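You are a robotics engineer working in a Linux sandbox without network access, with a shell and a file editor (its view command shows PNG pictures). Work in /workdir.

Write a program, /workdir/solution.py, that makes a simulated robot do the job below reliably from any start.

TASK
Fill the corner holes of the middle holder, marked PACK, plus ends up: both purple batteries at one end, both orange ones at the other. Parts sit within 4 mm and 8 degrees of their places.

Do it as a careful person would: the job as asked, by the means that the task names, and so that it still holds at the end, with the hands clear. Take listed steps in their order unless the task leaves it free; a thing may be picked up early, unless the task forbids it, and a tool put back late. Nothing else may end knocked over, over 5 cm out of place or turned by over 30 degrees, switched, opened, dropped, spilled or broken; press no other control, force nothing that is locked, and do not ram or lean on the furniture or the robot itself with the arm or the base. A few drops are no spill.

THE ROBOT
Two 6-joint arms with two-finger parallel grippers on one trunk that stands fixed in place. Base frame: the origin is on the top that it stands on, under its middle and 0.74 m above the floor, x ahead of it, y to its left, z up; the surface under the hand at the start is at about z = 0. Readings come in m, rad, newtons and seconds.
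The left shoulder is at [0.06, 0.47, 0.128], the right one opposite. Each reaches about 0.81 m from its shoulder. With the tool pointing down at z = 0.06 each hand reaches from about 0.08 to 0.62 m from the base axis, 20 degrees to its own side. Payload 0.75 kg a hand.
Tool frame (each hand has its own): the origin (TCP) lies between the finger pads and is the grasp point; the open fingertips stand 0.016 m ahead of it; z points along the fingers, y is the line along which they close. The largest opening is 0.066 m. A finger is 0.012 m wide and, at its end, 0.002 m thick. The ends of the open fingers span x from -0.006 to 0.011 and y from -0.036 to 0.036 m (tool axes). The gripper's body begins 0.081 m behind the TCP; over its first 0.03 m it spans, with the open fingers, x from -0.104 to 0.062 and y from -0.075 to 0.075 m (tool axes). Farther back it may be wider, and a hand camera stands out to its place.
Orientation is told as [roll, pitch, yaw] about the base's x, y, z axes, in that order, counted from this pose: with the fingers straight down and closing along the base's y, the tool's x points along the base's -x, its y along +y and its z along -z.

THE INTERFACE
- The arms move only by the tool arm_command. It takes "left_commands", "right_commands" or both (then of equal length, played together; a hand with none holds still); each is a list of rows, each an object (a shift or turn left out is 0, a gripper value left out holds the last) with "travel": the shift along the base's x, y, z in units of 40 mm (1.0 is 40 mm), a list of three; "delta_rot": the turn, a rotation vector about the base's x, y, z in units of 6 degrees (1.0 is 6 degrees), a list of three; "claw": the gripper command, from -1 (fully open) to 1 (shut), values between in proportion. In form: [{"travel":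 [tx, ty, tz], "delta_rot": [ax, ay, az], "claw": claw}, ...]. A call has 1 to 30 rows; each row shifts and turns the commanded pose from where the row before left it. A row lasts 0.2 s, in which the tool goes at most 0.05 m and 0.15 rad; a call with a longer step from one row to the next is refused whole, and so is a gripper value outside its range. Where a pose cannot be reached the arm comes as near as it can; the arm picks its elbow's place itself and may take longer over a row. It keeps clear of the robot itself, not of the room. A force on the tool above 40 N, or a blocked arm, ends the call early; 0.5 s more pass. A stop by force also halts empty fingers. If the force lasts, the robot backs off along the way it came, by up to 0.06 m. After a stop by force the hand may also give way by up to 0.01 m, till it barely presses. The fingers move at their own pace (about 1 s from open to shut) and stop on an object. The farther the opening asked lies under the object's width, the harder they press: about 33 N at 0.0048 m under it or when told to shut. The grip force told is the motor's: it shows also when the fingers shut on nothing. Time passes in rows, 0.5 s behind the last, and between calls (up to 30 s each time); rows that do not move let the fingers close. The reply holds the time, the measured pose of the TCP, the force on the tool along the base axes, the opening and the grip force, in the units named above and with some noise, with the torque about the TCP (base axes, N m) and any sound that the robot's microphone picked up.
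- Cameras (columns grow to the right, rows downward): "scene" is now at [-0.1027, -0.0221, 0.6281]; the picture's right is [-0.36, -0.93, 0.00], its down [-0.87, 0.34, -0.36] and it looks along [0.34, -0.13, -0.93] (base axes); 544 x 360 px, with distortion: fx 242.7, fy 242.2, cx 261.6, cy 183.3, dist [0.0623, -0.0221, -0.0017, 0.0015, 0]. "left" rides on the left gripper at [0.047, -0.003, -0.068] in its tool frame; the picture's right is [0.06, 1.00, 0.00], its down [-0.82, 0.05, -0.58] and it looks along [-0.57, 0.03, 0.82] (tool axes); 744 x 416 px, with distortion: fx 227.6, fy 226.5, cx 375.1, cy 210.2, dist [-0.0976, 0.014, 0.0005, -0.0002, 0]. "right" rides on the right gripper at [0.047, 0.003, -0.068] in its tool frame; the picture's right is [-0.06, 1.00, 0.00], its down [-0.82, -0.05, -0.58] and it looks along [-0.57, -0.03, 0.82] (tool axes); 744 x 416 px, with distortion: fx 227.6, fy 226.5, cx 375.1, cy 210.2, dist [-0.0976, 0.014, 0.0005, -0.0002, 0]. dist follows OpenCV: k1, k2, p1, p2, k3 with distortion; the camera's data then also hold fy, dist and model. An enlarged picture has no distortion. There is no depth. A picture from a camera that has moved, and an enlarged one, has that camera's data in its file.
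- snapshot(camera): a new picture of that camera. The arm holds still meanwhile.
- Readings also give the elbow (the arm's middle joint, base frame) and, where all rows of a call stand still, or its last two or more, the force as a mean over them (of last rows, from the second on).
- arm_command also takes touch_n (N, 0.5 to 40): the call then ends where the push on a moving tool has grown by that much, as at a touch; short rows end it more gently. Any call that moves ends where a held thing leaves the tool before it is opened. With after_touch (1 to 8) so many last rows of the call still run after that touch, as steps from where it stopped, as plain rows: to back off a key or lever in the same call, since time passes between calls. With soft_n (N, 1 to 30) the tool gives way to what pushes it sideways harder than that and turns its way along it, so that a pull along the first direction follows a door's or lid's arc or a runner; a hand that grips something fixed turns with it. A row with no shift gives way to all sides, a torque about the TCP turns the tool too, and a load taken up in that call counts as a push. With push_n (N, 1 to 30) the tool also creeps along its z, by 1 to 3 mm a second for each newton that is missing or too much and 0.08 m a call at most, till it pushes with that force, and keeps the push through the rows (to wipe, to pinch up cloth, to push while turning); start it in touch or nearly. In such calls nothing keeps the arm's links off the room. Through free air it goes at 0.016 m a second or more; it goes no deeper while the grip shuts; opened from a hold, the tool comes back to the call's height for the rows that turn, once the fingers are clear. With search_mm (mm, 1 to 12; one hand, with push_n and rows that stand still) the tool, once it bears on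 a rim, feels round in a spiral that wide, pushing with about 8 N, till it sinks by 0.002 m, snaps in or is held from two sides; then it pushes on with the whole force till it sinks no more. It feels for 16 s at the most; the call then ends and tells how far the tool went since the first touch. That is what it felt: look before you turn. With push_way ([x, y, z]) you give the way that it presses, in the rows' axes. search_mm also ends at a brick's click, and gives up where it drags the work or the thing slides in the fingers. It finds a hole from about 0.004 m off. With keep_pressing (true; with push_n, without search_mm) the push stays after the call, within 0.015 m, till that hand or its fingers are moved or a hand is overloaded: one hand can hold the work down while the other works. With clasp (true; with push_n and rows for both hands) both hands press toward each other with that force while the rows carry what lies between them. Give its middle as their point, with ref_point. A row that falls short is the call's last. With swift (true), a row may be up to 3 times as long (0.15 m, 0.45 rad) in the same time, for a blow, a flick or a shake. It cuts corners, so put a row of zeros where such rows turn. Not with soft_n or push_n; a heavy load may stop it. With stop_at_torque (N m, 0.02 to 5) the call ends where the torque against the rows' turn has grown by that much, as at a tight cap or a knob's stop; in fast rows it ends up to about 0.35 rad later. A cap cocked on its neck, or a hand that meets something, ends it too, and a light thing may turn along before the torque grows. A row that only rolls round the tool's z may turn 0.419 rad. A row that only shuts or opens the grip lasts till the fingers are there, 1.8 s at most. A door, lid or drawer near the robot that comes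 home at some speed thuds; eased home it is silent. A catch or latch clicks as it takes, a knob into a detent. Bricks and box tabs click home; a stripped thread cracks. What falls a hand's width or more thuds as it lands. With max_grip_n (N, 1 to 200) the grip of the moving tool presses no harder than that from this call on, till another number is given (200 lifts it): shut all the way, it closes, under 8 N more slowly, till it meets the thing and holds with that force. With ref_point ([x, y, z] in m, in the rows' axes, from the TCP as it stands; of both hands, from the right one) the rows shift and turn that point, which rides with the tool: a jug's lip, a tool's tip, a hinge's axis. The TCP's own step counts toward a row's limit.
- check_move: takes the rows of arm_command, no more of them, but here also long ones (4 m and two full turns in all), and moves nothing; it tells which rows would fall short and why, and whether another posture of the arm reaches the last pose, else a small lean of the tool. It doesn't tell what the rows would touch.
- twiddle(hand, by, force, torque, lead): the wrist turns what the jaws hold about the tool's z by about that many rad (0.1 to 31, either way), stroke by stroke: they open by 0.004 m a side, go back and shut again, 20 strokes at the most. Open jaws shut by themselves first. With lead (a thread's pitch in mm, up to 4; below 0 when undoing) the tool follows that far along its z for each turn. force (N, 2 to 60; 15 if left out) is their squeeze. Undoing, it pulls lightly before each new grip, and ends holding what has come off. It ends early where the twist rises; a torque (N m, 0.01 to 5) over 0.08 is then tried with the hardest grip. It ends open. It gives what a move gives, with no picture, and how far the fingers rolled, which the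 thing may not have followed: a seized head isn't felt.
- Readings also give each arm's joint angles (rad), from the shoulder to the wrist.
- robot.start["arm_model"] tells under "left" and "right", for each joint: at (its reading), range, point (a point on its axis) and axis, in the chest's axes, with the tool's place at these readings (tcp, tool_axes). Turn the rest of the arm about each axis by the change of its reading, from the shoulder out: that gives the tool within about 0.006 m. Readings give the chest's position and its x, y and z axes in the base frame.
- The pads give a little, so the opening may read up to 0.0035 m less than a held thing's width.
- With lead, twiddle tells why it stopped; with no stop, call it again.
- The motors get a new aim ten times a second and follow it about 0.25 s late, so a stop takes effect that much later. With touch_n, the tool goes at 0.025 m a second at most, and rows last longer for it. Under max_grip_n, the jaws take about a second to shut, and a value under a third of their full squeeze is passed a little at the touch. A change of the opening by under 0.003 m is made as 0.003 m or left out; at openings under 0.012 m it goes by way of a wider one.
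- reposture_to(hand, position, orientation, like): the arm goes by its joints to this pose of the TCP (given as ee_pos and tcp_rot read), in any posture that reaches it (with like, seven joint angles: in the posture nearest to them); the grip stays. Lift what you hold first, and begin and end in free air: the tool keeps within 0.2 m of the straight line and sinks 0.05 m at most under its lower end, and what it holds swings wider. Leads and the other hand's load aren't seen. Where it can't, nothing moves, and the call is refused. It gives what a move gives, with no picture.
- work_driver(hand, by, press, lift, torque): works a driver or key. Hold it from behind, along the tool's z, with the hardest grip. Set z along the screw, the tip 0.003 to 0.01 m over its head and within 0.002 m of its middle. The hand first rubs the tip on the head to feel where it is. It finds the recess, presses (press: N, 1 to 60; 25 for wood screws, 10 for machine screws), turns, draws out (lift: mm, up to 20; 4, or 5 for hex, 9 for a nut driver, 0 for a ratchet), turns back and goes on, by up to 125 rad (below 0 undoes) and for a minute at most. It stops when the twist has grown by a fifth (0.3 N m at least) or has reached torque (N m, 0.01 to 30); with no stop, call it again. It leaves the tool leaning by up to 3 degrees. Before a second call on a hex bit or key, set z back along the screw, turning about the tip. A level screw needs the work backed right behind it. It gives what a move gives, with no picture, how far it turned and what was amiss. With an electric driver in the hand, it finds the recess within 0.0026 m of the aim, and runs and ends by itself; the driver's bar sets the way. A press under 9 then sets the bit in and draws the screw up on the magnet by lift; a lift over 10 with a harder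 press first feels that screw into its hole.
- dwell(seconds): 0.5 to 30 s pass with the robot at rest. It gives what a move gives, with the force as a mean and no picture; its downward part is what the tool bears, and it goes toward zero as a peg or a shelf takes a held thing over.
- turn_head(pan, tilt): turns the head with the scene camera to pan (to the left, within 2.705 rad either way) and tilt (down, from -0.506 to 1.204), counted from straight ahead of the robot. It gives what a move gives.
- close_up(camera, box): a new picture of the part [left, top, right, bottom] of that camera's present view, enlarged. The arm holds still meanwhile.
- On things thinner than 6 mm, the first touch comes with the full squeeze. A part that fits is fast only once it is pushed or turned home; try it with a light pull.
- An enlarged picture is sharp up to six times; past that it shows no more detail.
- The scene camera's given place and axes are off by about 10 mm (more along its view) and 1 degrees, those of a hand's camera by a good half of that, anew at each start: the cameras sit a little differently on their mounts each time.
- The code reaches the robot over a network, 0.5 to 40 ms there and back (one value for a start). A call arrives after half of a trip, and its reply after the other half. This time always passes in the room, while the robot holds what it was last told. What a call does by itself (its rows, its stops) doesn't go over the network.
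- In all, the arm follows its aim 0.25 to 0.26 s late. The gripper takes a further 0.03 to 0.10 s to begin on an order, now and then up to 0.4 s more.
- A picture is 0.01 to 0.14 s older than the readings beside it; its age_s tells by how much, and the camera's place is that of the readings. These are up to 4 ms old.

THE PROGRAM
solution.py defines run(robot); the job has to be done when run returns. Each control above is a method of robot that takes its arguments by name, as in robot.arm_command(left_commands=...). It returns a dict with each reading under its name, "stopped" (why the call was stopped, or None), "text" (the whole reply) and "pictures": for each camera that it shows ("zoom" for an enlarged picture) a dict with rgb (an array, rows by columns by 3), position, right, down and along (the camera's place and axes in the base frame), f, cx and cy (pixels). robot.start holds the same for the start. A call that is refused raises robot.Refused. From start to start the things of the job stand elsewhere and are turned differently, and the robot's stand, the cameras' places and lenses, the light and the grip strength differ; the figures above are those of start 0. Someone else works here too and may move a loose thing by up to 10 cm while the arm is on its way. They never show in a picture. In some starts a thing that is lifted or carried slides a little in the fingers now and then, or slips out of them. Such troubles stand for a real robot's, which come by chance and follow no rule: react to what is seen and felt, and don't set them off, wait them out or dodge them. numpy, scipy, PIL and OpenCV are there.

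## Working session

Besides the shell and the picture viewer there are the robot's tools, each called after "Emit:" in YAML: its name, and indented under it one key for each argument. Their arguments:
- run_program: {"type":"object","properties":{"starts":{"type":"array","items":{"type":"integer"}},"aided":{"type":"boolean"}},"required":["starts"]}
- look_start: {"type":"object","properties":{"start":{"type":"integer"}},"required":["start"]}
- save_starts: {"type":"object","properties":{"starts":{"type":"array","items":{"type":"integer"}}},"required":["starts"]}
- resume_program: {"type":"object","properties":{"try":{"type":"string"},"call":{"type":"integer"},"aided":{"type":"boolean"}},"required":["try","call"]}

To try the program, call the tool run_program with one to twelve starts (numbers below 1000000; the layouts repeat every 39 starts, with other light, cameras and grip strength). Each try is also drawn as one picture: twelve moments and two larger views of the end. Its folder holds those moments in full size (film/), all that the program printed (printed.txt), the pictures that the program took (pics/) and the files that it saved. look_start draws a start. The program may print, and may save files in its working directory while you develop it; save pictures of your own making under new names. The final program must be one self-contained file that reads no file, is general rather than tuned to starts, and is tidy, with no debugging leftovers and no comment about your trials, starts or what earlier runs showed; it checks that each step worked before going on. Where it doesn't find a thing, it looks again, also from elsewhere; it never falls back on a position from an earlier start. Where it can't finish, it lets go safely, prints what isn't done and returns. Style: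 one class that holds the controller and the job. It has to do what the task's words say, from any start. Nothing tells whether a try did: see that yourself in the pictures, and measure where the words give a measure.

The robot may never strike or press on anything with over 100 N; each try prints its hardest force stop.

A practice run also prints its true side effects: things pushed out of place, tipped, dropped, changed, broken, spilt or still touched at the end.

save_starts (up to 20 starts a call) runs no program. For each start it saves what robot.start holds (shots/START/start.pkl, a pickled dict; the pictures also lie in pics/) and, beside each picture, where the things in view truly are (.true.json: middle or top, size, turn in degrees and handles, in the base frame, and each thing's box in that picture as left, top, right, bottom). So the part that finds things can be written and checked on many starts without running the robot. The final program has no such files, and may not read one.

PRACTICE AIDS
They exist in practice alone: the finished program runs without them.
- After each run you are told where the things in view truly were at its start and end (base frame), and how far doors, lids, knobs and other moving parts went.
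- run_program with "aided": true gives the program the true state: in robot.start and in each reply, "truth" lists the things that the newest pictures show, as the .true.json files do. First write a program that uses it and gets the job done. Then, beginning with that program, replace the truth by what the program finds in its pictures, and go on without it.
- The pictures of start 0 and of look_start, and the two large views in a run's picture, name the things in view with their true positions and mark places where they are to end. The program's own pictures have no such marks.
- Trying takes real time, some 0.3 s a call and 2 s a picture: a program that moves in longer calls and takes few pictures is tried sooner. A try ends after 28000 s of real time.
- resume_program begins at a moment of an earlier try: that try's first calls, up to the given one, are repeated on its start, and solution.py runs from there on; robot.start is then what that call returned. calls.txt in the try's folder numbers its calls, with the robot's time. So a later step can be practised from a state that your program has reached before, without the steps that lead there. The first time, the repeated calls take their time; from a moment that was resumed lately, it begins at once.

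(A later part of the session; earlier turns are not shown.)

```bash
cd /workdir && sed -n 1,420p solution.py
```

```text
"""Stand two purple and two orange AA batteries in the corner holes of the PACK holder.

The head camera finds the things. The hand cameras, calibrated on the fingertips, measure the
battery and the holder against the fingers, because the motors' readings are too coarse for
holes with half a millimetre of play. Lengths are in metres, angles in radians.
"""
from itertools import product
from types import SimpleNamespace

import cv2
import numpy as np
from scipy.ndimage import map_coordinates
from scipy.spatial.transform import Rotation

UP = np.array([0.0, 0.0, 1.0])
FINGERS_DOWN = np.diag([-1.0, 1.0, -1.0])

# An AA battery, measured from its minus end.
COLOURS = ("purple", "orange")
RADIUS = 0.0071
LENGTH = 0.0505
BODY = (0.0005, 0.0479)
SHOULDER = 0.04865
CAP_RADIUS = {"plus": 0.00447, "minus": 0.0062}

# A holder: x runs along its length, the origin lies on the table under its middle.
TOP = 0.030
FLOOR = 0.003
TOP_HALF = np.array([0.045, 0.0275])
HOLE_RADIUS = 0.0076
HOLES = np.array([[x, y, TOP] for x in (-0.03, 0.0, 0.03) for y in (-0.015, 0.015)])
CORNERS = (0, 1, 4, 5)

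TIP_AHEAD = 0.016
PADS_AHEAD = 0.010
TABLE_RGB = np.array([110.0, 80.0, 60.0], np.float32)


# ---------------------------------------------------------------- geometry

def unit(v):
    return v / np.linalg.norm(v, axis=-1, keepdims=True)


def turn(rotvec):
    return cv2.Rodrigues(np.asarray(rotvec, float))[0]


def rotvec_of(matrix):
    return Rotation.from_matrix(matrix).as_rotvec()


def swing(a, b):
    """The shortest rotation vector that takes direction a to direction b."""
    cross = np.cross(a, b)
    size = np.linalg.norm(cross)
    return cross / max(size, 1e-12) * np.arctan2(size, np.dot(a, b))


def wrap(angle, period=2 * np.pi):
    return (angle + period / 2) % period - period / 2


def heading(angle):
    return np.array([np.cos(angle), np.sin(angle), 0.0])


def bearing(way):
    return np.arctan2(way[1], way[0])


def holder_to_base(holder, points):
    return np.asarray(points) @ turn(holder.yaw * UP).T + np.r_[holder.xy, 0.0]


def base_to_holder(holder, points):
    return (np.asarray(points) - np.r_[holder.xy, 0.0]) @ turn(holder.yaw * UP)


# ---------------------------------------------------------------- pictures

def camera_axes(picture):
    return Rotation.from_matrix([picture[key] for key in ("right", "down", "along")]).as_matrix()


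def moved(view, rotation=None, shift=0.0, about=None):
    """The same picture, its camera turned about a point and shifted."""
    rotation = np.eye(3) if rotation is None else rotation
    about = view.eye if about is None else about
    return SimpleNamespace(**{**vars(view), "axes": view.axes @ rotation.T,
                              "eye": about + rotation @ (view.eye - about) + shift})


def pixels(view, points):
    q = (np.asarray(points) - view.eye) @ view.axes.T
    return q[..., :2] / np.maximum(q[..., 2:], 1e-3) * view.f + view.centre


def on_level(view, pixel, z):
    """Where the rays through these pixels meet the level z."""
    xy = (np.asarray(pixel, float) - view.centre) / view.f
    ray = np.concatenate([xy, np.ones_like(xy[..., :1])], -1) @ view.axes
    return view.eye + ray * (z - view.eye[2]) / np.minimum(ray[..., 2:], -1e-3)


def metres_per_pixel(view, point):
    return max((point - view.eye) @ view.axes[2], 0.01) / view.f


def sample(image, pixel):
    return map_coordinates(image, [pixel[..., 1], pixel[..., 0]], order=1, mode="nearest")


def in_picture(view, pixel, margin=0.0):
    size = np.array(view.rgb.shape[1::-1])
    return np.all((pixel >= margin) & (pixel <= size - 1 - margin), axis=-1)


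def covered_by(view, covers):
    """The pixels on and next to the covers, each given as the corners of a convex body."""
    covered = np.zeros(view.rgb.shape[:2], np.uint8)
    for corners in covers:
        cv2.fillConvexPoly(covered, cv2.convexHull(np.int32(np.clip(pixels(view, corners), -2e4, 2e4))), 1)
    return cv2.dilate(covered, np.ones((9, 9)))


def in_sight(view, points, covers):
    where = pixels(view, points)
    return in_picture(view, where, 3.0) & (sample(covered_by(view, covers), where) == 0)


def plan_view(tiles, low, high, cell):
    """Pictures from one place, joined into one that looks straight down on a part of the table."""
    eye, size = tiles[0].eye, np.int32((high - low) / cell)[::-1]
    plan = SimpleNamespace(eye=eye, f=eye[2] / cell, centre=((high - eye[:2]) / cell)[::-1],
                           axes=np.array([[0.0, -1.0, 0.0], [-1.0, 0.0, 0.0], [0.0, 0.0, -1.0]]),
                           rgb=np.zeros((size[1], size[0], 3), np.float32))
    table = on_level(plan, np.stack(np.meshgrid(np.arange(size[0]), np.arange(size[1])), -1), 0.0)
    for tile in tiles:
        where = pixels(tile, table).astype(np.float32)
        shown = in_picture(tile, where, -1.0)
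        plan.rgb[shown] = cv2.remap(tile.rgb, where, None, cv2.INTER_LINEAR, borderMode=cv2.BORDER_REPLICATE)[shown]
    return plan


def brightness(view):
    return (view.rgb[..., 0] + view.rgb[..., 1]) / 2


def colour_field(view, colour):
    """High on a battery of this colour, near zero on table, wood and fingers."""
    channel = 0 if colour == "orange" else 2
    return view.rgb[..., channel] - view.rgb[..., 1] * TABLE_RGB[channel] / TABLE_RGB[1]


def chroma(view):
    """The softened red channel, and the logarithms of red and blue over green."""
    soft = cv2.GaussianBlur(view.rgb, (0, 0), 1.0) + 8.0
    return soft[..., 0], np.log(soft[..., 0] / soft[..., 1]), np.log(soft[..., 2] / soft[..., 1])


def colour_mask(view, colour):
    """The pixels of a battery's colour, without the fringes of red and blue things."""
    level, red, blue = chroma(view)
    if colour == "orange":
        mask = (red > 0.62) | ((red > 0.38) & (red + blue > -0.06) & (level > 85))
        mask &= (blue < -0.15) & (level > 35)
    else:
        mask = (red + blue > 0.14) & (red > 0.19) & (blue > -0.22) & (red < 0.7)
        mask &= (level > 35) | ((level > 18) & (red + blue > 0.45))
    foreign = np.uint8((blue - red > 0.2) | ((red > 0.85) & (red + blue > 0.6)))
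    foreign = cv2.dilate(cv2.morphologyEx(foreign, cv2.MORPH_OPEN, np.ones((5, 5))), np.ones((21, 21)))
    return mask & (foreign == 0)


def clutter(plan):
    """The places in a plan view that do not show bare table."""
    level, red, blue = chroma(plan)
    bare = (abs(red - 0.29) < 0.1) & (abs(blue + 0.25) < 0.13) & (level > 50)
    rows, columns = np.nonzero(cv2.morphologyEx(np.uint8(~bare), cv2.MORPH_OPEN, np.ones((7, 7)))[::16, ::16])
    return on_level(plan, 16 * np.c_[columns, rows], 0.0)[:, :2]


def edge_frame(view, segments):
    """Middles and unit normals, in pixels, of short 3-D segments."""
    ends = pixels(view, segments)
    along = ends[:, 1] - ends[:, 0]
    along /= np.maximum(np.linalg.norm(along, axis=1, keepdims=True), 1e-9)
    return ends.mean(1), np.c_[-along[:, 1], along[:, 0]]


def best_shift(view, field, segments, reach):
    """The shift in pixels that lays an outline best on the rising edges of a field."""
    middle, normal = edge_frame(view, segments)
    step = max(reach / 20, 1.0)
    soft = cv2.GaussianBlur(field, (0, 0), step)
    grid = np.arange(-reach, reach + step, step)
    shifts = np.stack(np.meshgrid(grid, grid), -1).reshape(-1, 1, 2)
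    rise = sample(soft, middle + shifts + step * normal) - sample(soft, middle + shifts - step * normal)
    return shifts[np.argmax((np.sign(rise) * np.sqrt(abs(rise))).sum(1)), 0]


def fit_outline(field, model, start, sigma, reaches, contrast, prior=None):
    """Fit the parameters of model(x) -> (view, segments) to the edges of a field.

    The field rises to the right of each segment. Each round looks for edges within one of
    `reaches` (pixels). Returns the parameters and which segments lie on an edge.
    """
    field = cv2.GaussianBlur(field, (0, 0), 1.0)
    x, sigma = np.array(start, float), np.asarray(sigma, float)
    prior = x.copy() if prior is None else np.asarray(prior, float)
    for reach in np.maximum(reaches, 2.5):
        view, segments = model(x)
        middle, normal = edge_frame(view, segments)
        steps = np.arange(-reach - 1.5, reach + 1.6, 0.5)
        profile = sample(field, middle[:, None] + steps[:, None] * normal[:, None])
        rise = profile[:, 6:] - profile[:, :-6]
        steps = steps[3:-3]
        best = np.argmax(rise * np.exp(-0.7 * (steps / reach) ** 2), axis=1)
        rows = np.arange(len(best))
        for _ in range(4):
            best = np.clip(best, 1, len(steps) - 2)
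            best = best + np.argmax(rise[rows[:, None], best[:, None] + [-1, 0, 1]], axis=1) - 1
        best = np.clip(best, 1, len(steps) - 2)
        before, peak, after = (rise[rows, best + k] for k in (-1, 0, 1))
        fine = 0.25 * (before - after) / np.minimum(before - 2 * peak + after, -1e-6)
        target = middle + (steps[best] + np.clip(fine, -0.5, 0.5))[:, None] * normal
        found = (peak > contrast) & in_picture(view, target, 2.0)
        spread = max(reach / 4, 0.5)

        def misses(values):
            return np.sum((edge_frame(*model(values))[0] - target) * normal, axis=1)

        miss = misses(x)
        slopes = np.stack([misses(x + 1e-3 * d) - miss for d in np.diag(sigma)], 1) * 1e3
        change = np.zeros(len(x))
        for _ in range(8):
            weight = found / (1 + ((miss + slopes @ change) / spread) ** 2) ** 2 / spread ** 2 * 0.3
            change = -np.linalg.solve(slopes.T @ (slopes * weight[:, None]) + np.eye(len(x)),
                                      slopes.T @ (weight * miss) + (x - prior) / sigma)
        x = x + change * sigma
    return x, found & (abs(misses(x)) < 2 * spread)


def chain(points, step=None):
    """A line through the points, as segments no longer than step."""
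    points = np.asarray(points, float)
    if step:
        parts = [np.linspace(a, b, int(np.ceil(np.linalg.norm(b - a) / step)), endpoint=False)
                 for a, b in zip(points, points[1:])]
        points = np.vstack(parts + [points[-1:]])
    return np.stack([points[:-1], points[1:]], 1)


# ---------------------------------------------------------------- fingers

def finger_outline(opening):
    """The edges of both fingertips as the hand camera sees them, in the tool frame."""
    near, far = np.array([0.005, opening / 2, TIP_AHEAD]), np.array([-0.005, opening / 2, TIP_AHEAD])
    outer = near + [0.0, 0.0014, 0.0]
    right = np.vstack([chain([outer, outer + 0.016 * np.array([0.21, 0.436, -1.0])], 0.0006)[2:],
                       chain([far, near], 0.0004)[3:-3],
                       chain([far + 0.016 * np.array([-0.348, 0.1, -1.0]), far], 0.0006)[:-2]])
    return np.vstack([right[:, ::-1], right * [1, -1, 1]])


def fit_mount(view, opening):
    """How far the hand camera truly sits from its given place; view is in the tool frame."""
    outline, field = finger_outline(opening), brightness(view)
    fits = []
    for ahead in np.linspace(-0.02, 0.02, 5):
        tried = moved(view, shift=ahead * view.axes[2])
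        scale = metres_per_pixel(tried, TIP_AHEAD * UP)
        shift = best_shift(tried, field, outline, 0.02 / scale)
        fits.append(fit_outline(field, lambda x: (moved(view, turn(x[3] * view.axes[2]), x[:3]), outline),
                                np.r_[np.r_[-shift * scale, ahead] @ view.axes, 0.0], [0.005] * 3 + [0.01],
                                np.array([4, 3, 2, 1, 0.6, 0.4]) * 1e-3 / scale, 6.0))
    x, on_edge = max(fits, key=lambda fit: fit[1].mean())
    return turn(x[3] * view.axes[2]), x[:3], on_edge.mean()


# ---------------------------------------------------------------- holders

def holder_marks():
    """The dark finger joints round a holder's top, as (low corner, high corner)."""
    marks = []
    for axis, spans in enumerate(([(-3, 3), (9, 15), (21, 27), (33, 45)], [(-3, 3), (9, 15), (21.2, 27.5)])):
        for low, high in spans + [(-high, -low) for low, high in spans[1:]]:
            for side in (-1, 1):
                across = sorted([side * TOP_HALF[1 - axis], side * (TOP_HALF[1 - axis] - 0.003)])
                box = np.array([[low * 1e-3, across[0]], [high * 1e-3, across[1]]])
                marks.append(box[:, ::-1] if axis else box)
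    return np.array(marks)


def is_wood(xy):
    """Which points of a holder's top show light wood."""
    marks, xy = holder_marks(), xy[..., None, :]
    return (np.all(abs(xy[..., 0, :]) < TOP_HALF, -1)
            & np.all(np.linalg.norm(xy - HOLES[:, :2], axis=-1) > HOLE_RADIUS, -1)
            & ~np.any(np.all((xy > marks[:, 0]) & (xy < marks[:, 1]), -1), -1))


def holder_outline():
    """The rims of the holes and the edges between finger joints and light wood."""
    angles = np.linspace(0, 2 * np.pi, 41)
    ring = HOLE_RADIUS * np.c_[np.cos(angles), np.sin(angles), 0 * angles]
    parts = [chain(hole + ring) for hole in HOLES]
    for (x0, y0), (x1, y1) in holder_marks():
        corners = [[x, y, TOP] for x, y in ((x0, y0), (x1, y0), (x1, y1), (x0, y1), (x0, y0))]
        for side in chain(corners):
            inset = unit(side[1] - side[0]) * 0.0006
            parts.append(chain([side[0] + inset, side[1] - inset], 0.0013))
    segments = np.vstack(parts)
    outward = unit(np.cross(segments[:, 1] - segments[:, 0], UP))
    return segments[is_wood((segments.mean(1) + 0.0005 * outward)[:, :2])]


HOLDER_OUTLINE = holder_outline()


def seek_holders(view, middle, reach, least=0.5, apart=0.07):
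    """Likely holders within reach of a point and apart from each other, best first, by matching their tops."""
    cell = 0.0015
    half = np.ceil((np.asarray(reach) + 0.06) / cell * np.ones(2)).astype(int)
    grid = np.stack(np.meshgrid(np.arange(-half[0], half[0] + 1), np.arange(-half[1], half[1] + 1)), -1)
    places = grid * cell + middle[:2]
    where = pixels(view, np.dstack([places, np.full(places.shape[:2], TOP)])).astype(np.float32)
    blur = max(0.5 * cell / metres_per_pixel(view, np.r_[middle[:2], TOP]), 0.5)
    plan = cv2.remap(cv2.GaussianBlur(np.sqrt(brightness(view)), (0, 0), blur), where, None,
                     cv2.INTER_LINEAR, borderValue=float(np.sqrt(TABLE_RGB[:2].mean())))
    plan = cv2.GaussianBlur(plan, (0, 0), 0.8) - cv2.GaussianBlur(plan, (0, 0), 7.0)
    local = np.stack(np.meshgrid(*[np.arange(-36, 37) * cell] * 2), -1)
    inside = np.all(abs(local) < TOP_HALF, -1).astype(np.float32)
    pattern = cv2.GaussianBlur(is_wood(local).astype(np.float32), (0, 0), 1.0)
    yaws, scores = np.radians(np.arange(0, 180, 6)), []
    for yaw in yaws:
        spin = cv2.getRotationMatrix2D((36, 36), -np.degrees(yaw), 1.0)
        shape, mask = (cv2.warpAffine(image, spin, (73, 73)) for image in (pattern, inside))
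        shape = (shape - (shape * mask).sum() / mask.sum()) * mask
        energy = cv2.matchTemplate(plan * plan, mask, cv2.TM_CCORR) + 0.3 * mask.sum()
        scores.append(cv2.matchTemplate(plan, shape, cv2.TM_CCORR) / np.sqrt(energy * (shape ** 2).sum()))
    score, which = np.max(scores, 0), np.argmax(scores, 0)
    holders = []
    while score.max() > least and len(holders) < 12:
        row, column = np.unravel_index(np.argmax(score), score.shape)
        holders.append(SimpleNamespace(xy=places[row + 36, column + 36], yaw=yaws[which[row, column]],
                                       score=score[row, column]))
        cv2.circle(score, (int(column), int(row)), int(apart / cell), 0, -1)
    return holders


def levelled(view, x, about):
    """The view with its lean (x[0], x[1]) and height (x[2]) put right."""
    return moved(view, turn([x[0], x[1], 0.0]), x[2] * UP, about)


def fit_holder(view, guess, doubt, reach, covers):
    """The holder near a guess. As it stands level, it also tells the camera's lean and height."""
    about = np.r_[guess.xy, TOP]
    shown = in_sight(view, holder_to_base(guess, HOLDER_OUTLINE[:, 0]), covers)
    if shown.mean() < 0.12:
        return SimpleNamespace(score=0.0)

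    def model(x):
        return levelled(view, x, about), holder_to_base(SimpleNamespace(xy=x[3:5], yaw=x[5]), HOLDER_OUTLINE[shown])

    scale = metres_per_pixel(view, about)
    reaches = np.geomspace(reach, 0.0005, 7) / scale
    x, on_edge = fit_outline(brightness(view), model, np.r_[0, 0, 0, guess.xy, guess.yaw],
                             [doubt[0], doubt[0], doubt[1], 0.01, 0.01, 0.1], reaches, 10.0)
    score = on_edge.sum() / max(len(on_edge), 0.3 * len(shown))
    return SimpleNamespace(xy=x[3:5], yaw=x[5], score=score, view=levelled(view, x, about))


# ---------------------------------------------------------------- batteries

def new_battery(colour, foot, axis, hidden=0.0, **more):
    """A battery: the middle of its minus end, the way to its plus end, and its length within a hole."""
    return SimpleNamespace(colour=colour, foot=foot, axis=axis, hidden=hidden, **more)


def in_hole(colour, holder, hole):
    """A battery as it stands in one of a holder's holes."""
    return new_battery(colour, holder_to_base(holder, HOLES[hole]) * [1, 1, 0] + FLOOR * UP, UP, TOP - FLOOR)


def middle_of(battery):
    return battery.foot + LENGTH / 2 * battery.axis


def ends_of(battery):
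    return np.array([battery.foot, battery.foot + LENGTH * battery.axis])


def is_upright(battery):
    return battery.axis[2] > 0.7


def nearest(batteries, battery, within):
    """Of these batteries, the one of the same colour that is nearest to the given one, or None."""
    def apart(other):
        return np.linalg.norm((middle_of(other) - middle_of(battery))[:2])

    return min((other for other in batteries if other.colour == battery.colour and apart(other) < within),
               key=apart, default=None)


def circle(middle, axis, radius, angles, first):
    return middle + radius * (np.outer(np.cos(angles), first) + np.outer(np.sin(angles), np.cross(axis, first)))


def ring(middle, axis, radius):
    return circle(middle, axis, radius, np.linspace(0, 2 * np.pi, 49), unit(np.cross(axis, [0.5, 0.6, 0.62])))


def body_of(battery):
    """Points round the part of a battery that is not within a hole."""
    return np.vstack([ring(battery.foot + along * battery.axis, battery.axis, RADIUS)
                      for along in (battery.hidden, LENGTH)])
```

Emit:
run_program:
  starts: [24360,24400,24440,24480,24520,24560,24600,24640,24680,24720,24760,24800]

```text
start 24360: the program ran to its end; ended at 213 s after 240 calls; force stops 0; side effects: none; picture: runs/037_start24360/film.png
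truly, at the start (base frame, m): purple battery middle [0.111, -0.068, 0.056], turned -70.0 degrees; purple battery middle [0.136, -0.132, 0.025], turned 35.0 degrees; orange battery middle [0.055, 0.323, 0.025], turned 135.0 degrees; orange battery middle [-0.003, 0.15, 0.025], turned 98.0 degrees; small stock bin middle [0.5, 0.37, 0.035], turned -88.0 degrees; pack holder middle [0.11, -0.05, 0.015], turned -90.0 degrees; small stock bin middle [0.5, 0.23, 0.035], turned -93.0 degrees; lithium rack middle [0.11, 0.21, 0.015], turned -90.0 degrees; alkaline rack middle [0.11, -0.31, 0.015], turned -90.0 degrees
truly, at the end (base frame, m): purple battery middle [0.118, -0.079, 0.028], turned -64.0 degrees; purple battery middle [0.087, -0.079, 0.028], turned 81.0 degrees; orange battery middle [0.117, -0.019, 0.028], turned 173.0 degrees; orange battery middle [0.087, -0.019, 0.028], turned 96.0 degrees; small stock bin middle [0.5, 0.37, 0.035], turned -88.0 degrees; alkaline rack middle [0.11, -0.31, 0.015], turned -90.0 degrees; small stock bin middle [0.5, 0.23, 0.035], turned -93.0 degrees; lithium rack middle [0.11, 0.21, 0.015], turned -90.0 degrees
Done: all four corner holes of PACK hold their batteries, plus ends up.

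start 24400: the program ran to its end; ended at 198 s after 221 calls; force stops 0; side effects: none; picture: runs/037_start24400/film.png
truly, at the start (base frame, m): purple battery middle [0.111, 0.032, 0.056], turned -70.0 degrees; purple battery middle [0.031, -0.103, 0.025], turned -167.0 degrees; orange battery middle [0.312, 0.342, 0.025], turned 101.0 degrees; orange battery middle [0.034, 0.228, 0.028], turned 112.0 degrees; small stock bin middle [0.5, 0.33, 0.035], turned -93.0 degrees; small stock bin middle [0.5, 0.47, 0.035], turned -88.0 degrees; lithium rack middle [0.007, 0.269, 0.015], turned -103.0 degrees; alkaline rack middle [0.11, -0.21, 0.015], turned -90.0 degrees; pack holder middle [0.11, 0.05, 0.015], turned -90.0 degrees
truly, at the end (base frame, m): purple battery middle [0.127, 0.023, 0.028], turned -60.0 degrees; purple battery middle [0.097, 0.022, 0.028], turned -149.0 degrees; orange battery middle [0.124, 0.082, 0.028], turned 104.0 degrees; orange battery middle [0.094, 0.081, 0.028], turned 136.0 degrees; small stock bin middle [0.5, 0.47, 0.035], turned -88.0 degrees; small stock bin middle [0.5, 0.33, 0.035], turned -93.0 degrees; alkaline rack middle [0.11, -0.21, 0.015], turned -90.0 degrees; lithium rack middle [0.007, 0.269, 0.015], turned -103.0 degrees
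Done: all four corner holes of PACK hold their batteries, plus ends up.

start 24440: the program ran to its end; ended at 212 s after 223 calls; force stops 0; side effects: none; picture: runs/037_start24440/film.png
truly, at the start (base frame, m): purple battery middle [0.111, -0.068, 0.056], turned -70.0 degrees; purple battery middle [0.02, -0.335, 0.025], turned -4.0 degrees; orange battery middle [0.257, 0.317, 0.025], turned -73.0 degrees; orange battery middle [0.114, 0.068, 0.025], turned 169.0 degrees; small stock bin middle [0.5, 0.23, 0.035], turned -93.0 degrees; lithium rack middle [0.11, 0.21, 0.015], turned -90.0 degrees; pack holder middle [0.11, -0.05, 0.015], turned -90.0 degrees; alkaline rack middle [0.11, -0.31, 0.015], turned -90.0 degrees; small stock bin middle [0.5, 0.37, 0.035], turned -88.0 degrees
truly, at the end (base frame, m): purple battery middle [0.122, -0.077, 0.028], turned -68.0 degrees; purple battery middle [0.092, -0.077, 0.028], turned -110.0 degrees; orange battery middle [0.12, -0.016, 0.028], turned -75.0 degrees; orange battery middle [0.09, -0.018, 0.028], turned 169.0 degrees; small stock bin middle [0.5, 0.37, 0.035], turned -88.0 degrees; alkaline rack middle [0.11, -0.31, 0.015], turned -90.0 degrees; small stock bin middle [0.5, 0.23, 0.035], turned -93.0 degrees; lithium rack middle [0.11, 0.21, 0.015], turned -90.0 degrees
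Done: all four corner holes of PACK hold their batteries, plus ends up.

start 24480: the program ran to its end; ended at 201 s after 217 calls; force stops 0; side effects: none; picture: runs/037_start24480/film.png
truly, at the start (base frame, m): purple battery middle [0.111, 0.032, 0.056], turned -70.0 degrees; purple battery middle [0.185, -0.226, 0.025], turned -38.0 degrees; orange battery middle [0.105, 0.173, 0.025], turned -79.0 degrees; orange battery middle [0.037, 0.272, 0.025], turned 90.0 degrees; pack holder middle [0.11, 0.05, 0.015], turned -90.0 degrees; alkaline rack middle [0.11, -0.21, 0.015], turned -90.0 degrees; lithium rack middle [0.11, 0.31, 0.015], turned -90.0 degrees; small stock bin middle [0.5, 0.33, 0.035], turned -93.0 degrees; small stock bin middle [0.5, 0.47, 0.035], turned -88.0 degrees
truly, at the end (base frame, m): purple battery middle [0.125, 0.021, 0.028], turned -66.0 degrees; purple battery middle [0.095, 0.021, 0.028], turned -40.0 degrees; orange battery middle [0.093, 0.081, 0.028], turned -76.0 degrees; orange battery middle [0.123, 0.082, 0.028], turned 95.0 degrees; small stock bin middle [0.5, 0.47, 0.035], turned -88.0 degrees; small stock bin middle [0.5, 0.33, 0.035], turned -93.0 degrees; lithium rack middle [0.11, 0.31, 0.015], turned -90.0 degrees; alkaline rack middle [0.11, -0.21, 0.015], turned -90.0 degrees
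Done: all four corner holes of PACK hold their batteries, plus ends up.

start 24520: the program ran to its end; ended at 193 s after 231 calls; force stops 0; side effects: none; picture: runs/037_start24520/film.png
truly, at the start (base frame, m): purple battery middle [0.111, 0.032, 0.056], turned -70.0 degrees; purple battery middle [0.065, -0.112, 0.025], turned -146.0 degrees; orange battery middle [0.069, 0.201, 0.025], turned 138.0 degrees; orange battery middle [0.152, 0.146, 0.025], turned -64.0 degrees; small stock bin middle [0.5, 0.47, 0.035], turned -88.0 degrees; small stock bin middle [0.5, 0.33, 0.035], turned -93.0 degrees; lithium rack middle [0.11, 0.31, 0.015], turned -90.0 degrees; alkaline rack middle [0.11, -0.21, 0.015], turned -90.0 degrees
truly, at the end (base frame, m): purple battery middle [0.125, 0.022, 0.028], turned -66.0 degrees; purple battery middle [0.094, 0.021, 0.028], turned -144.0 degrees; orange battery middle [0.092, 0.081, 0.028], turned 138.0 degrees; orange battery middle [0.122, 0.083, 0.028], turned -62.0 degrees; small stock bin middle [0.5, 0.47, 0.035], turned -88.0 degrees; small stock bin middle [0.5, 0.33, 0.035], turned -93.0 degrees; lithium rack middle [0.11, 0.31, 0.015], turned -90.0 degrees; alkaline rack middle [0.11, -0.21, 0.015], turned -90.0 degrees
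Done: all four corner holes of PACK hold their batteries, plus ends up.

start 24560: the program ran to its end; ended at 201 s after 231 calls; force stops 0; side effects: none; picture: runs/037_start24560/film.png
truly, at the start (base frame, m): purple battery middle [0.111, 0.032, 0.056], turned -70.0 degrees; purple battery middle [0.192, -0.129, 0.025], turned -46.0 degrees; orange battery middle [0.141, 0.183, 0.025], turned -28.0 degrees; orange battery middle [0.181, 0.126, 0.025], turned 124.0 degrees; pack holder middle [0.11, 0.05, 0.015], turned -90.0 degrees; alkaline rack middle [0.11, -0.21, 0.015], turned -90.0 degrees; small stock bin middle [0.5, 0.33, 0.035], turned -93.0 degrees; lithium rack middle [0.11, 0.31, 0.015], turned -90.0 degrees; small stock bin middle [0.5, 0.47, 0.035], turned -88.0 degrees
truly, at the end (base frame, m): purple battery middle [0.114, 0.02, 0.028], turned -65.0 degrees; purple battery middle [0.083, 0.019, 0.028], turned -42.0 degrees; orange battery middle [0.081, 0.079, 0.028], turned -27.0 degrees; orange battery middle [0.111, 0.08, 0.028], turned 123.0 degrees; small stock bin middle [0.5, 0.47, 0.035], turned -88.0 degrees; small stock bin middle [0.5, 0.33, 0.035], turned -93.0 degrees; lithium rack middle [0.11, 0.31, 0.015], turned -90.0 degrees; alkaline rack middle [0.11, -0.21, 0.015], turned -90.0 degrees
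Done: all four corner holes of PACK hold their batteries, plus ends up.

start 24600: the program ran to its end; ended at 206 s after 243 calls; force stops 0; side effects: none; picture: runs/037_start24600/film.png
truly, at the start (base frame, m): purple battery middle [0.111, -0.068, 0.056], turned -70.0 degrees; purple battery middle [0.086, -0.178, 0.025], turned 34.0 degrees; orange battery middle [0.199, -0.018, 0.025], turned -29.0 degrees; orange battery middle [0.229, 0.161, 0.025], turned -153.0 degrees; small stock bin middle [0.5, 0.23, 0.035], turned -93.0 degrees; pack holder middle [0.11, -0.05, 0.015], turned -90.0 degrees; alkaline rack middle [0.11, -0.31, 0.015], turned -90.0 degrees; lithium rack middle [0.11, 0.21, 0.015], turned -90.0 degrees; small stock bin middle [0.5, 0.37, 0.035], turned -88.0 degrees
truly, at the end (base frame, m): purple battery middle [0.121, -0.076, 0.028], turned -65.0 degrees; purple battery middle [0.09, -0.075, 0.028], turned 38.0 degrees; orange battery middle [0.09, -0.014, 0.028], turned -29.0 degrees; orange battery middle [0.121, -0.016, 0.028], turned -155.0 degrees; small stock bin middle [0.5, 0.37, 0.035], turned -88.0 degrees; alkaline rack middle [0.11, -0.31, 0.015], turned -90.0 degrees; small stock bin middle [0.5, 0.23, 0.035], turned -93.0 degrees; lithium rack middle [0.11, 0.21, 0.015], turned -90.0 degrees
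Done: all four corner holes of PACK hold their batteries, plus ends up.

start 24640: the program ran to its end; ended at 215 s after 240 calls; force stops 0; side effects: none; picture: runs/037_start24640/film.png
truly, at the start (base frame, m): purple battery middle [0.111, -0.068, 0.056], turned -70.0 degrees; purple battery middle [0.006, -0.31, 0.025], turned -175.0 degrees; orange battery middle [0.19, 0.349, 0.025], turned -167.0 degrees; orange battery middle [0.186, 0.266, 0.025], turned 76.0 degrees; small stock bin middle [0.5, 0.37, 0.035], turned -88.0 degrees; pack holder middle [0.11, -0.05, 0.015], turned -90.0 degrees; small stock bin middle [0.5, 0.23, 0.035], turned -93.0 degrees; lithium rack middle [0.11, 0.21, 0.015], turned -90.0 degrees; alkaline rack middle [0.11, -0.31, 0.015], turned -90.0 degrees
truly, at the end (base frame, m): purple battery middle [0.122, -0.08, 0.028], turned -68.0 degrees; purple battery middle [0.092, -0.08, 0.028], turned -172.0 degrees; orange battery middle [0.121, -0.02, 0.028], turned -166.0 degrees; orange battery middle [0.09, -0.02, 0.028], turned 78.0 degrees; small stock bin middle [0.5, 0.37, 0.035], turned -88.0 degrees; alkaline rack middle [0.11, -0.31, 0.015], turned -90.0 degrees; small stock bin middle [0.5, 0.23, 0.035], turned -93.0 degrees; lithium rack middle [0.11, 0.21, 0.015], turned -90.0 degrees
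Done: all four corner holes of PACK hold their batteries, plus ends up.

start 24680: the program ran to its end; ended at 197 s after 227 calls; force stops 0; side effects: none; picture: runs/037_start24680/film.png
truly, at the start (base frame, m): purple battery middle [0.111, 0.032, 0.056], turned -70.0 degrees; purple battery middle [0.152, -0.114, 0.025], turned 88.0 degrees; orange battery middle [0.185, 0.27, 0.025], turned -63.0 degrees; orange battery middle [0.062, 0.17, 0.025], turned 112.0 degrees; small stock bin middle [0.5, 0.47, 0.035], turned -88.0 degrees; small stock bin middle [0.5, 0.33, 0.035], turned -93.0 degrees; lithium rack middle [0.11, 0.31, 0.015], turned -90.0 degrees; alkaline rack middle [0.11, -0.21, 0.015], turned -90.0 degrees
truly, at the end (base frame, m): purple battery middle [0.116, 0.023, 0.028], turned -63.0 degrees; purple battery middle [0.086, 0.024, 0.028], turned 80.0 degrees; orange battery middle [0.116, 0.084, 0.028], turned -64.0 degrees; orange battery middle [0.086, 0.084, 0.028], turned 114.0 degrees; small stock bin middle [0.5, 0.47, 0.035], turned -88.0 degrees; small stock bin middle [0.5, 0.33, 0.035], turned -93.0 degrees; lithium rack middle [0.11, 0.31, 0.015], turned -90.0 degrees; alkaline rack middle [0.11, -0.21, 0.015], turned -90.0 degrees
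Done: all four corner holes of PACK hold their batteries, plus ends up.

start 24720: the program ran to its end; ended at 210 s after 235 calls; force stops 0; side effects: none; picture: runs/037_start24720/film.png
truly, at the start (base frame, m): purple battery middle [0.111, 0.032, 0.056], turned -70.0 degrees; purple battery middle [0.04, -0.153, 0.025], turned -177.0 degrees; orange battery middle [0.242, 0.133, 0.025], turned 30.0 degrees; orange battery middle [0.173, 0.004, 0.025], turned -94.0 degrees; small stock bin middle [0.5, 0.33, 0.035], turned -93.0 degrees; alkaline rack middle [0.11, -0.21, 0.015], turned -90.0 degrees; pack holder middle [0.11, 0.05, 0.015], turned -90.0 degrees; lithium rack middle [0.11, 0.31, 0.015], turned -90.0 degrees; small stock bin middle [0.5, 0.47, 0.035], turned -88.0 degrees
truly, at the end (base frame, m): purple battery middle [0.121, 0.021, 0.028], turned -62.0 degrees; purple battery middle [0.09, 0.021, 0.028], turned -179.0 degrees; orange battery middle [0.119, 0.082, 0.028], turned 36.0 degrees; orange battery middle [0.089, 0.081, 0.028], turned -79.0 degrees; small stock bin middle [0.5, 0.47, 0.035], turned -88.0 degrees; small stock bin middle [0.5, 0.33, 0.035], turned -93.0 degrees; lithium rack middle [0.11, 0.31, 0.015], turned -90.0 degrees; alkaline rack middle [0.11, -0.21, 0.015], turned -90.0 degrees
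Done: all four corner holes of PACK hold their batteries, plus ends up.

start 24760: the program ran to its end; ended at 206 s after 227 calls; force stops 0; side effects: none; picture: runs/037_start24760/film.png
truly, at the start (base frame, m): purple battery middle [0.111, 0.032, 0.056], turned -70.0 degrees; purple battery middle [0.249, -0.261, 0.025], turned -28.0 degrees; orange battery middle [0.243, 0.144, 0.025], turned 170.0 degrees; orange battery middle [0.117, 0.201, 0.025], turned 16.0 degrees; pack holder middle [0.11, 0.05, 0.015], turned -90.0 degrees; lithium rack middle [0.11, 0.31, 0.015], turned -90.0 degrees; alkaline rack middle [0.11, -0.21, 0.015], turned -90.0 degrees; small stock bin middle [0.5, 0.33, 0.035], turned -93.0 degrees; small stock bin middle [0.5, 0.47, 0.035], turned -88.0 degrees
truly, at the end (base frame, m): purple battery middle [0.121, 0.02, 0.028], turned -68.0 degrees; purple battery middle [0.09, 0.02, 0.028], turned -26.0 degrees; orange battery middle [0.12, 0.08, 0.028], turned 171.0 degrees; orange battery middle [0.09, 0.079, 0.028], turned 15.0 degrees; small stock bin middle [0.5, 0.47, 0.035], turned -88.0 degrees; small stock bin middle [0.5, 0.33, 0.035], turned -93.0 degrees; lithium rack middle [0.11, 0.31, 0.015], turned -90.0 degrees; alkaline rack middle [0.11, -0.21, 0.015], turned -90.0 degrees
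Done: all four corner holes of PACK hold their batteries, plus ends up.

start 24800: the program ran to its end; ended at 211 s after 233 calls; force stops 0; side effects: none; picture: runs/037_start24800/film.png
truly, at the start (base frame, m): purple battery middle [0.111, -0.018, 0.056], turned -70.0 degrees; purple battery middle [0.066, -0.133, 0.025], turned 12.0 degrees; orange battery middle [0.253, 0.007, 0.025], turned 111.0 degrees; orange battery middle [0.209, -0.124, 0.025], turned -162.0 degrees; pack holder middle [0.11, 0.0, 0.015], turned -90.0 degrees; alkaline rack middle [0.11, -0.26, 0.015], turned -90.0 degrees; lithium rack middle [0.11, 0.26, 0.015], turned -90.0 degrees; small stock bin middle [0.5, 0.28, 0.035], turned -93.0 degrees
truly, at the end (base frame, m): purple battery middle [0.122, -0.037, 0.028], turned -67.0 degrees; purple battery middle [0.092, -0.036, 0.028], turned 10.0 degrees; orange battery middle [0.122, 0.025, 0.028], turned 113.0 degrees; orange battery middle [0.092, 0.024, 0.028], turned -170.0 degrees; small stock bin middle [0.5, 0.42, 0.035], turned -88.0 degrees; small stock bin middle [0.5, 0.28, 0.035], turned -93.0 degrees; alkaline rack middle [0.11, -0.26, 0.015], turned -90.0 degrees; lithium rack middle [0.11, 0.26, 0.015], turned -90.0 degrees
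Done: all four corner holes of PACK hold their batteries, plus ends up.
```

View /workdir/runs/037_start24560/film.png

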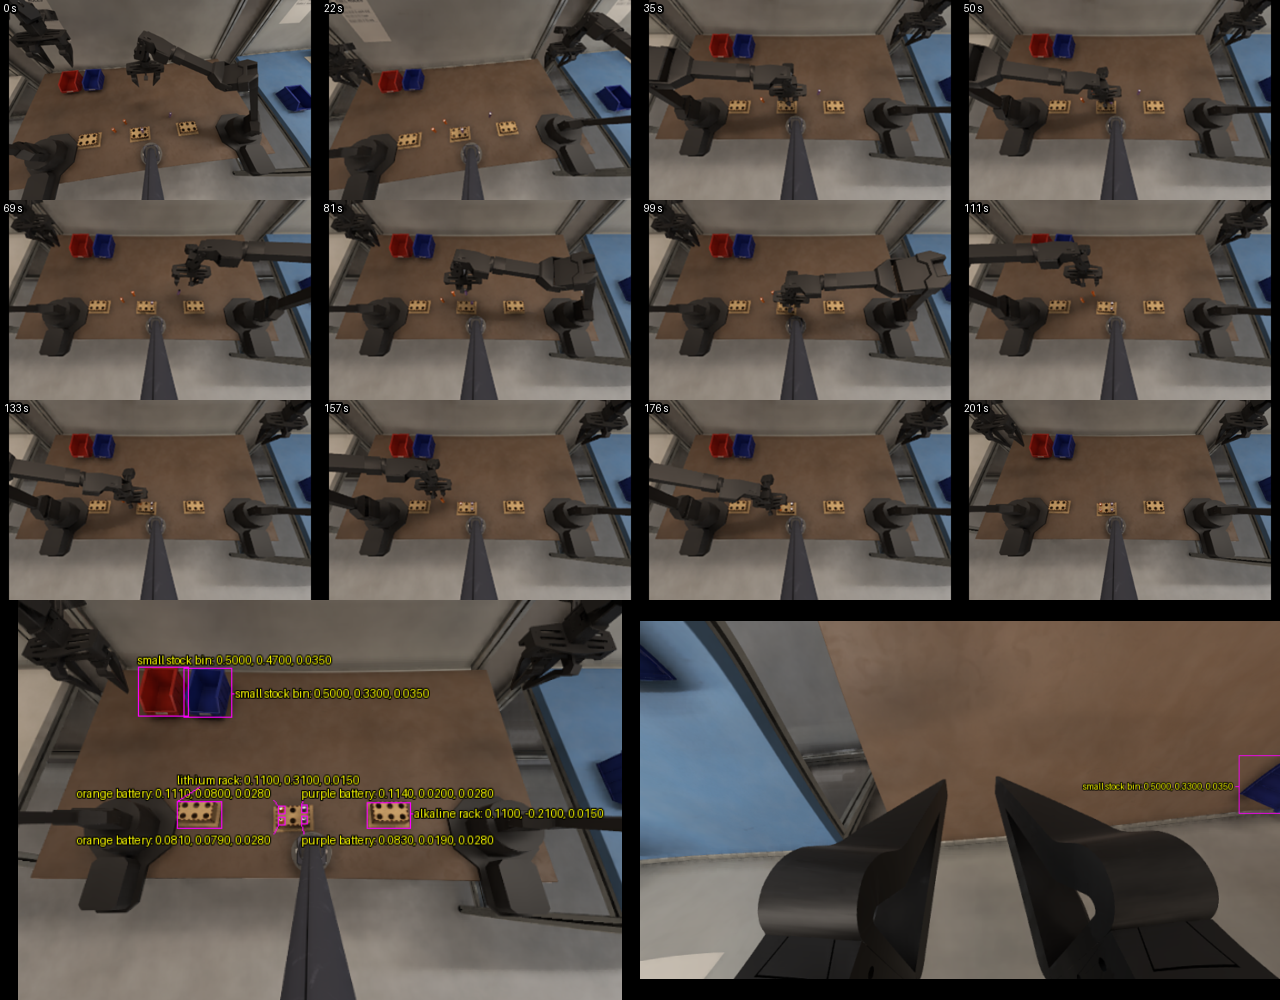

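```bash
cd /workdir; ls runs/037_start24560 runs/037_start24560/film; for d in runs/037_*; do echo $d; cat $d/printed.txt; done
```

```text
runs/037_start24560:
calls.txt
film
film.png
pics
printed.txt
solution.py

runs/037_start24560/film:
00_0s.png
01_22s.png
02_35s.png
03_50s.png
04_69s.png
05_81s.png
06_99s.png
07_111s.png
08_133s.png
09_157s.png
10_176s.png
11_201s.png
runs/037_start24360
Done: all four corner holes of PACK hold their batteries, plus ends up.
runs/037_start24400
Done: all four corner holes of PACK hold their batteries, plus ends up.
runs/037_start24440
Done: all four corner holes of PACK hold their batteries, plus ends up.
runs/037_start24480
Done: all four corner holes of PACK hold their batteries, plus ends up.
runs/037_start24520
Done: all four corner holes of PACK hold their batteries, plus ends up.
runs/037_start24560
Done: all four corner holes of PACK hold their batteries, plus ends up.
runs/037_start24600
Done: all four corner holes of PACK hold their batteries, plus ends up.
runs/037_start24640
Done: all four corner holes of PACK hold their batteries, plus ends up.
runs/037_start24680
Done: all four corner holes of PACK hold their batteries, plus ends up.
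runs/037_start24720
Done: all four corner holes of PACK hold their batteries, plus ends up.
runs/037_start24760
Done: all four corner holes of PACK hold their batteries, plus ends up.
runs/037_start24800
Done: all four corner holes of PACK hold their batteries, plus ends up.
```

```bash
cd /workdir && cat mont.py; ls runs/037_start24560/pics | tail -12; tail -12 runs/037_start24560/calls.txt | cut -c1-200
```

```text
import sys,cv2,numpy as np
def mont(ims,cols,scale=1.0):
    h=max(i.shape[0] for i in ims); w=max(i.shape[1] for i in ims)
    rows=(len(ims)+cols-1)//cols
    M=np.zeros((rows*h,cols*w,3),np.uint8)
    for k,i in enumerate(ims):
        M[k//cols*h:k//cols*h+i.shape[0],k%cols*w:k%cols*w+i.shape[1]]=i
    if scale!=1: M=cv2.resize(M,None,fx=scale,fy=scale,interpolation=cv2.INTER_AREA if scale<1 else cv2.INTER_CUBIC)
    return M
if __name__=='__main__':
    out,cols,scale=sys.argv[1],int(sys.argv[2]),float(sys.argv[3])
    cv2.imwrite(out,mont([cv2.imread(f) for f in sys.argv[4:]],cols,scale))
248_zoom.json
248_zoom.png
249_zoom.json
249_zoom.png
250_zoom.json
250_zoom.png
251_zoom.json
251_zoom.png
252_zoom.json
252_zoom.png
256_zoom.json
256_zoom.png
220 190.0 s close_up
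221 190.1 s close_up
222 190.1 s close_up
223 190.1 s close_up
224 190.1 s close_up
225 190.1 s close_up
226 192.6 s arm_command
227 192.7 s check_move
228 196.8 s arm_command
229 196.8 s close_up
230 196.9 s check_move
231 201.0 s arm_command
```

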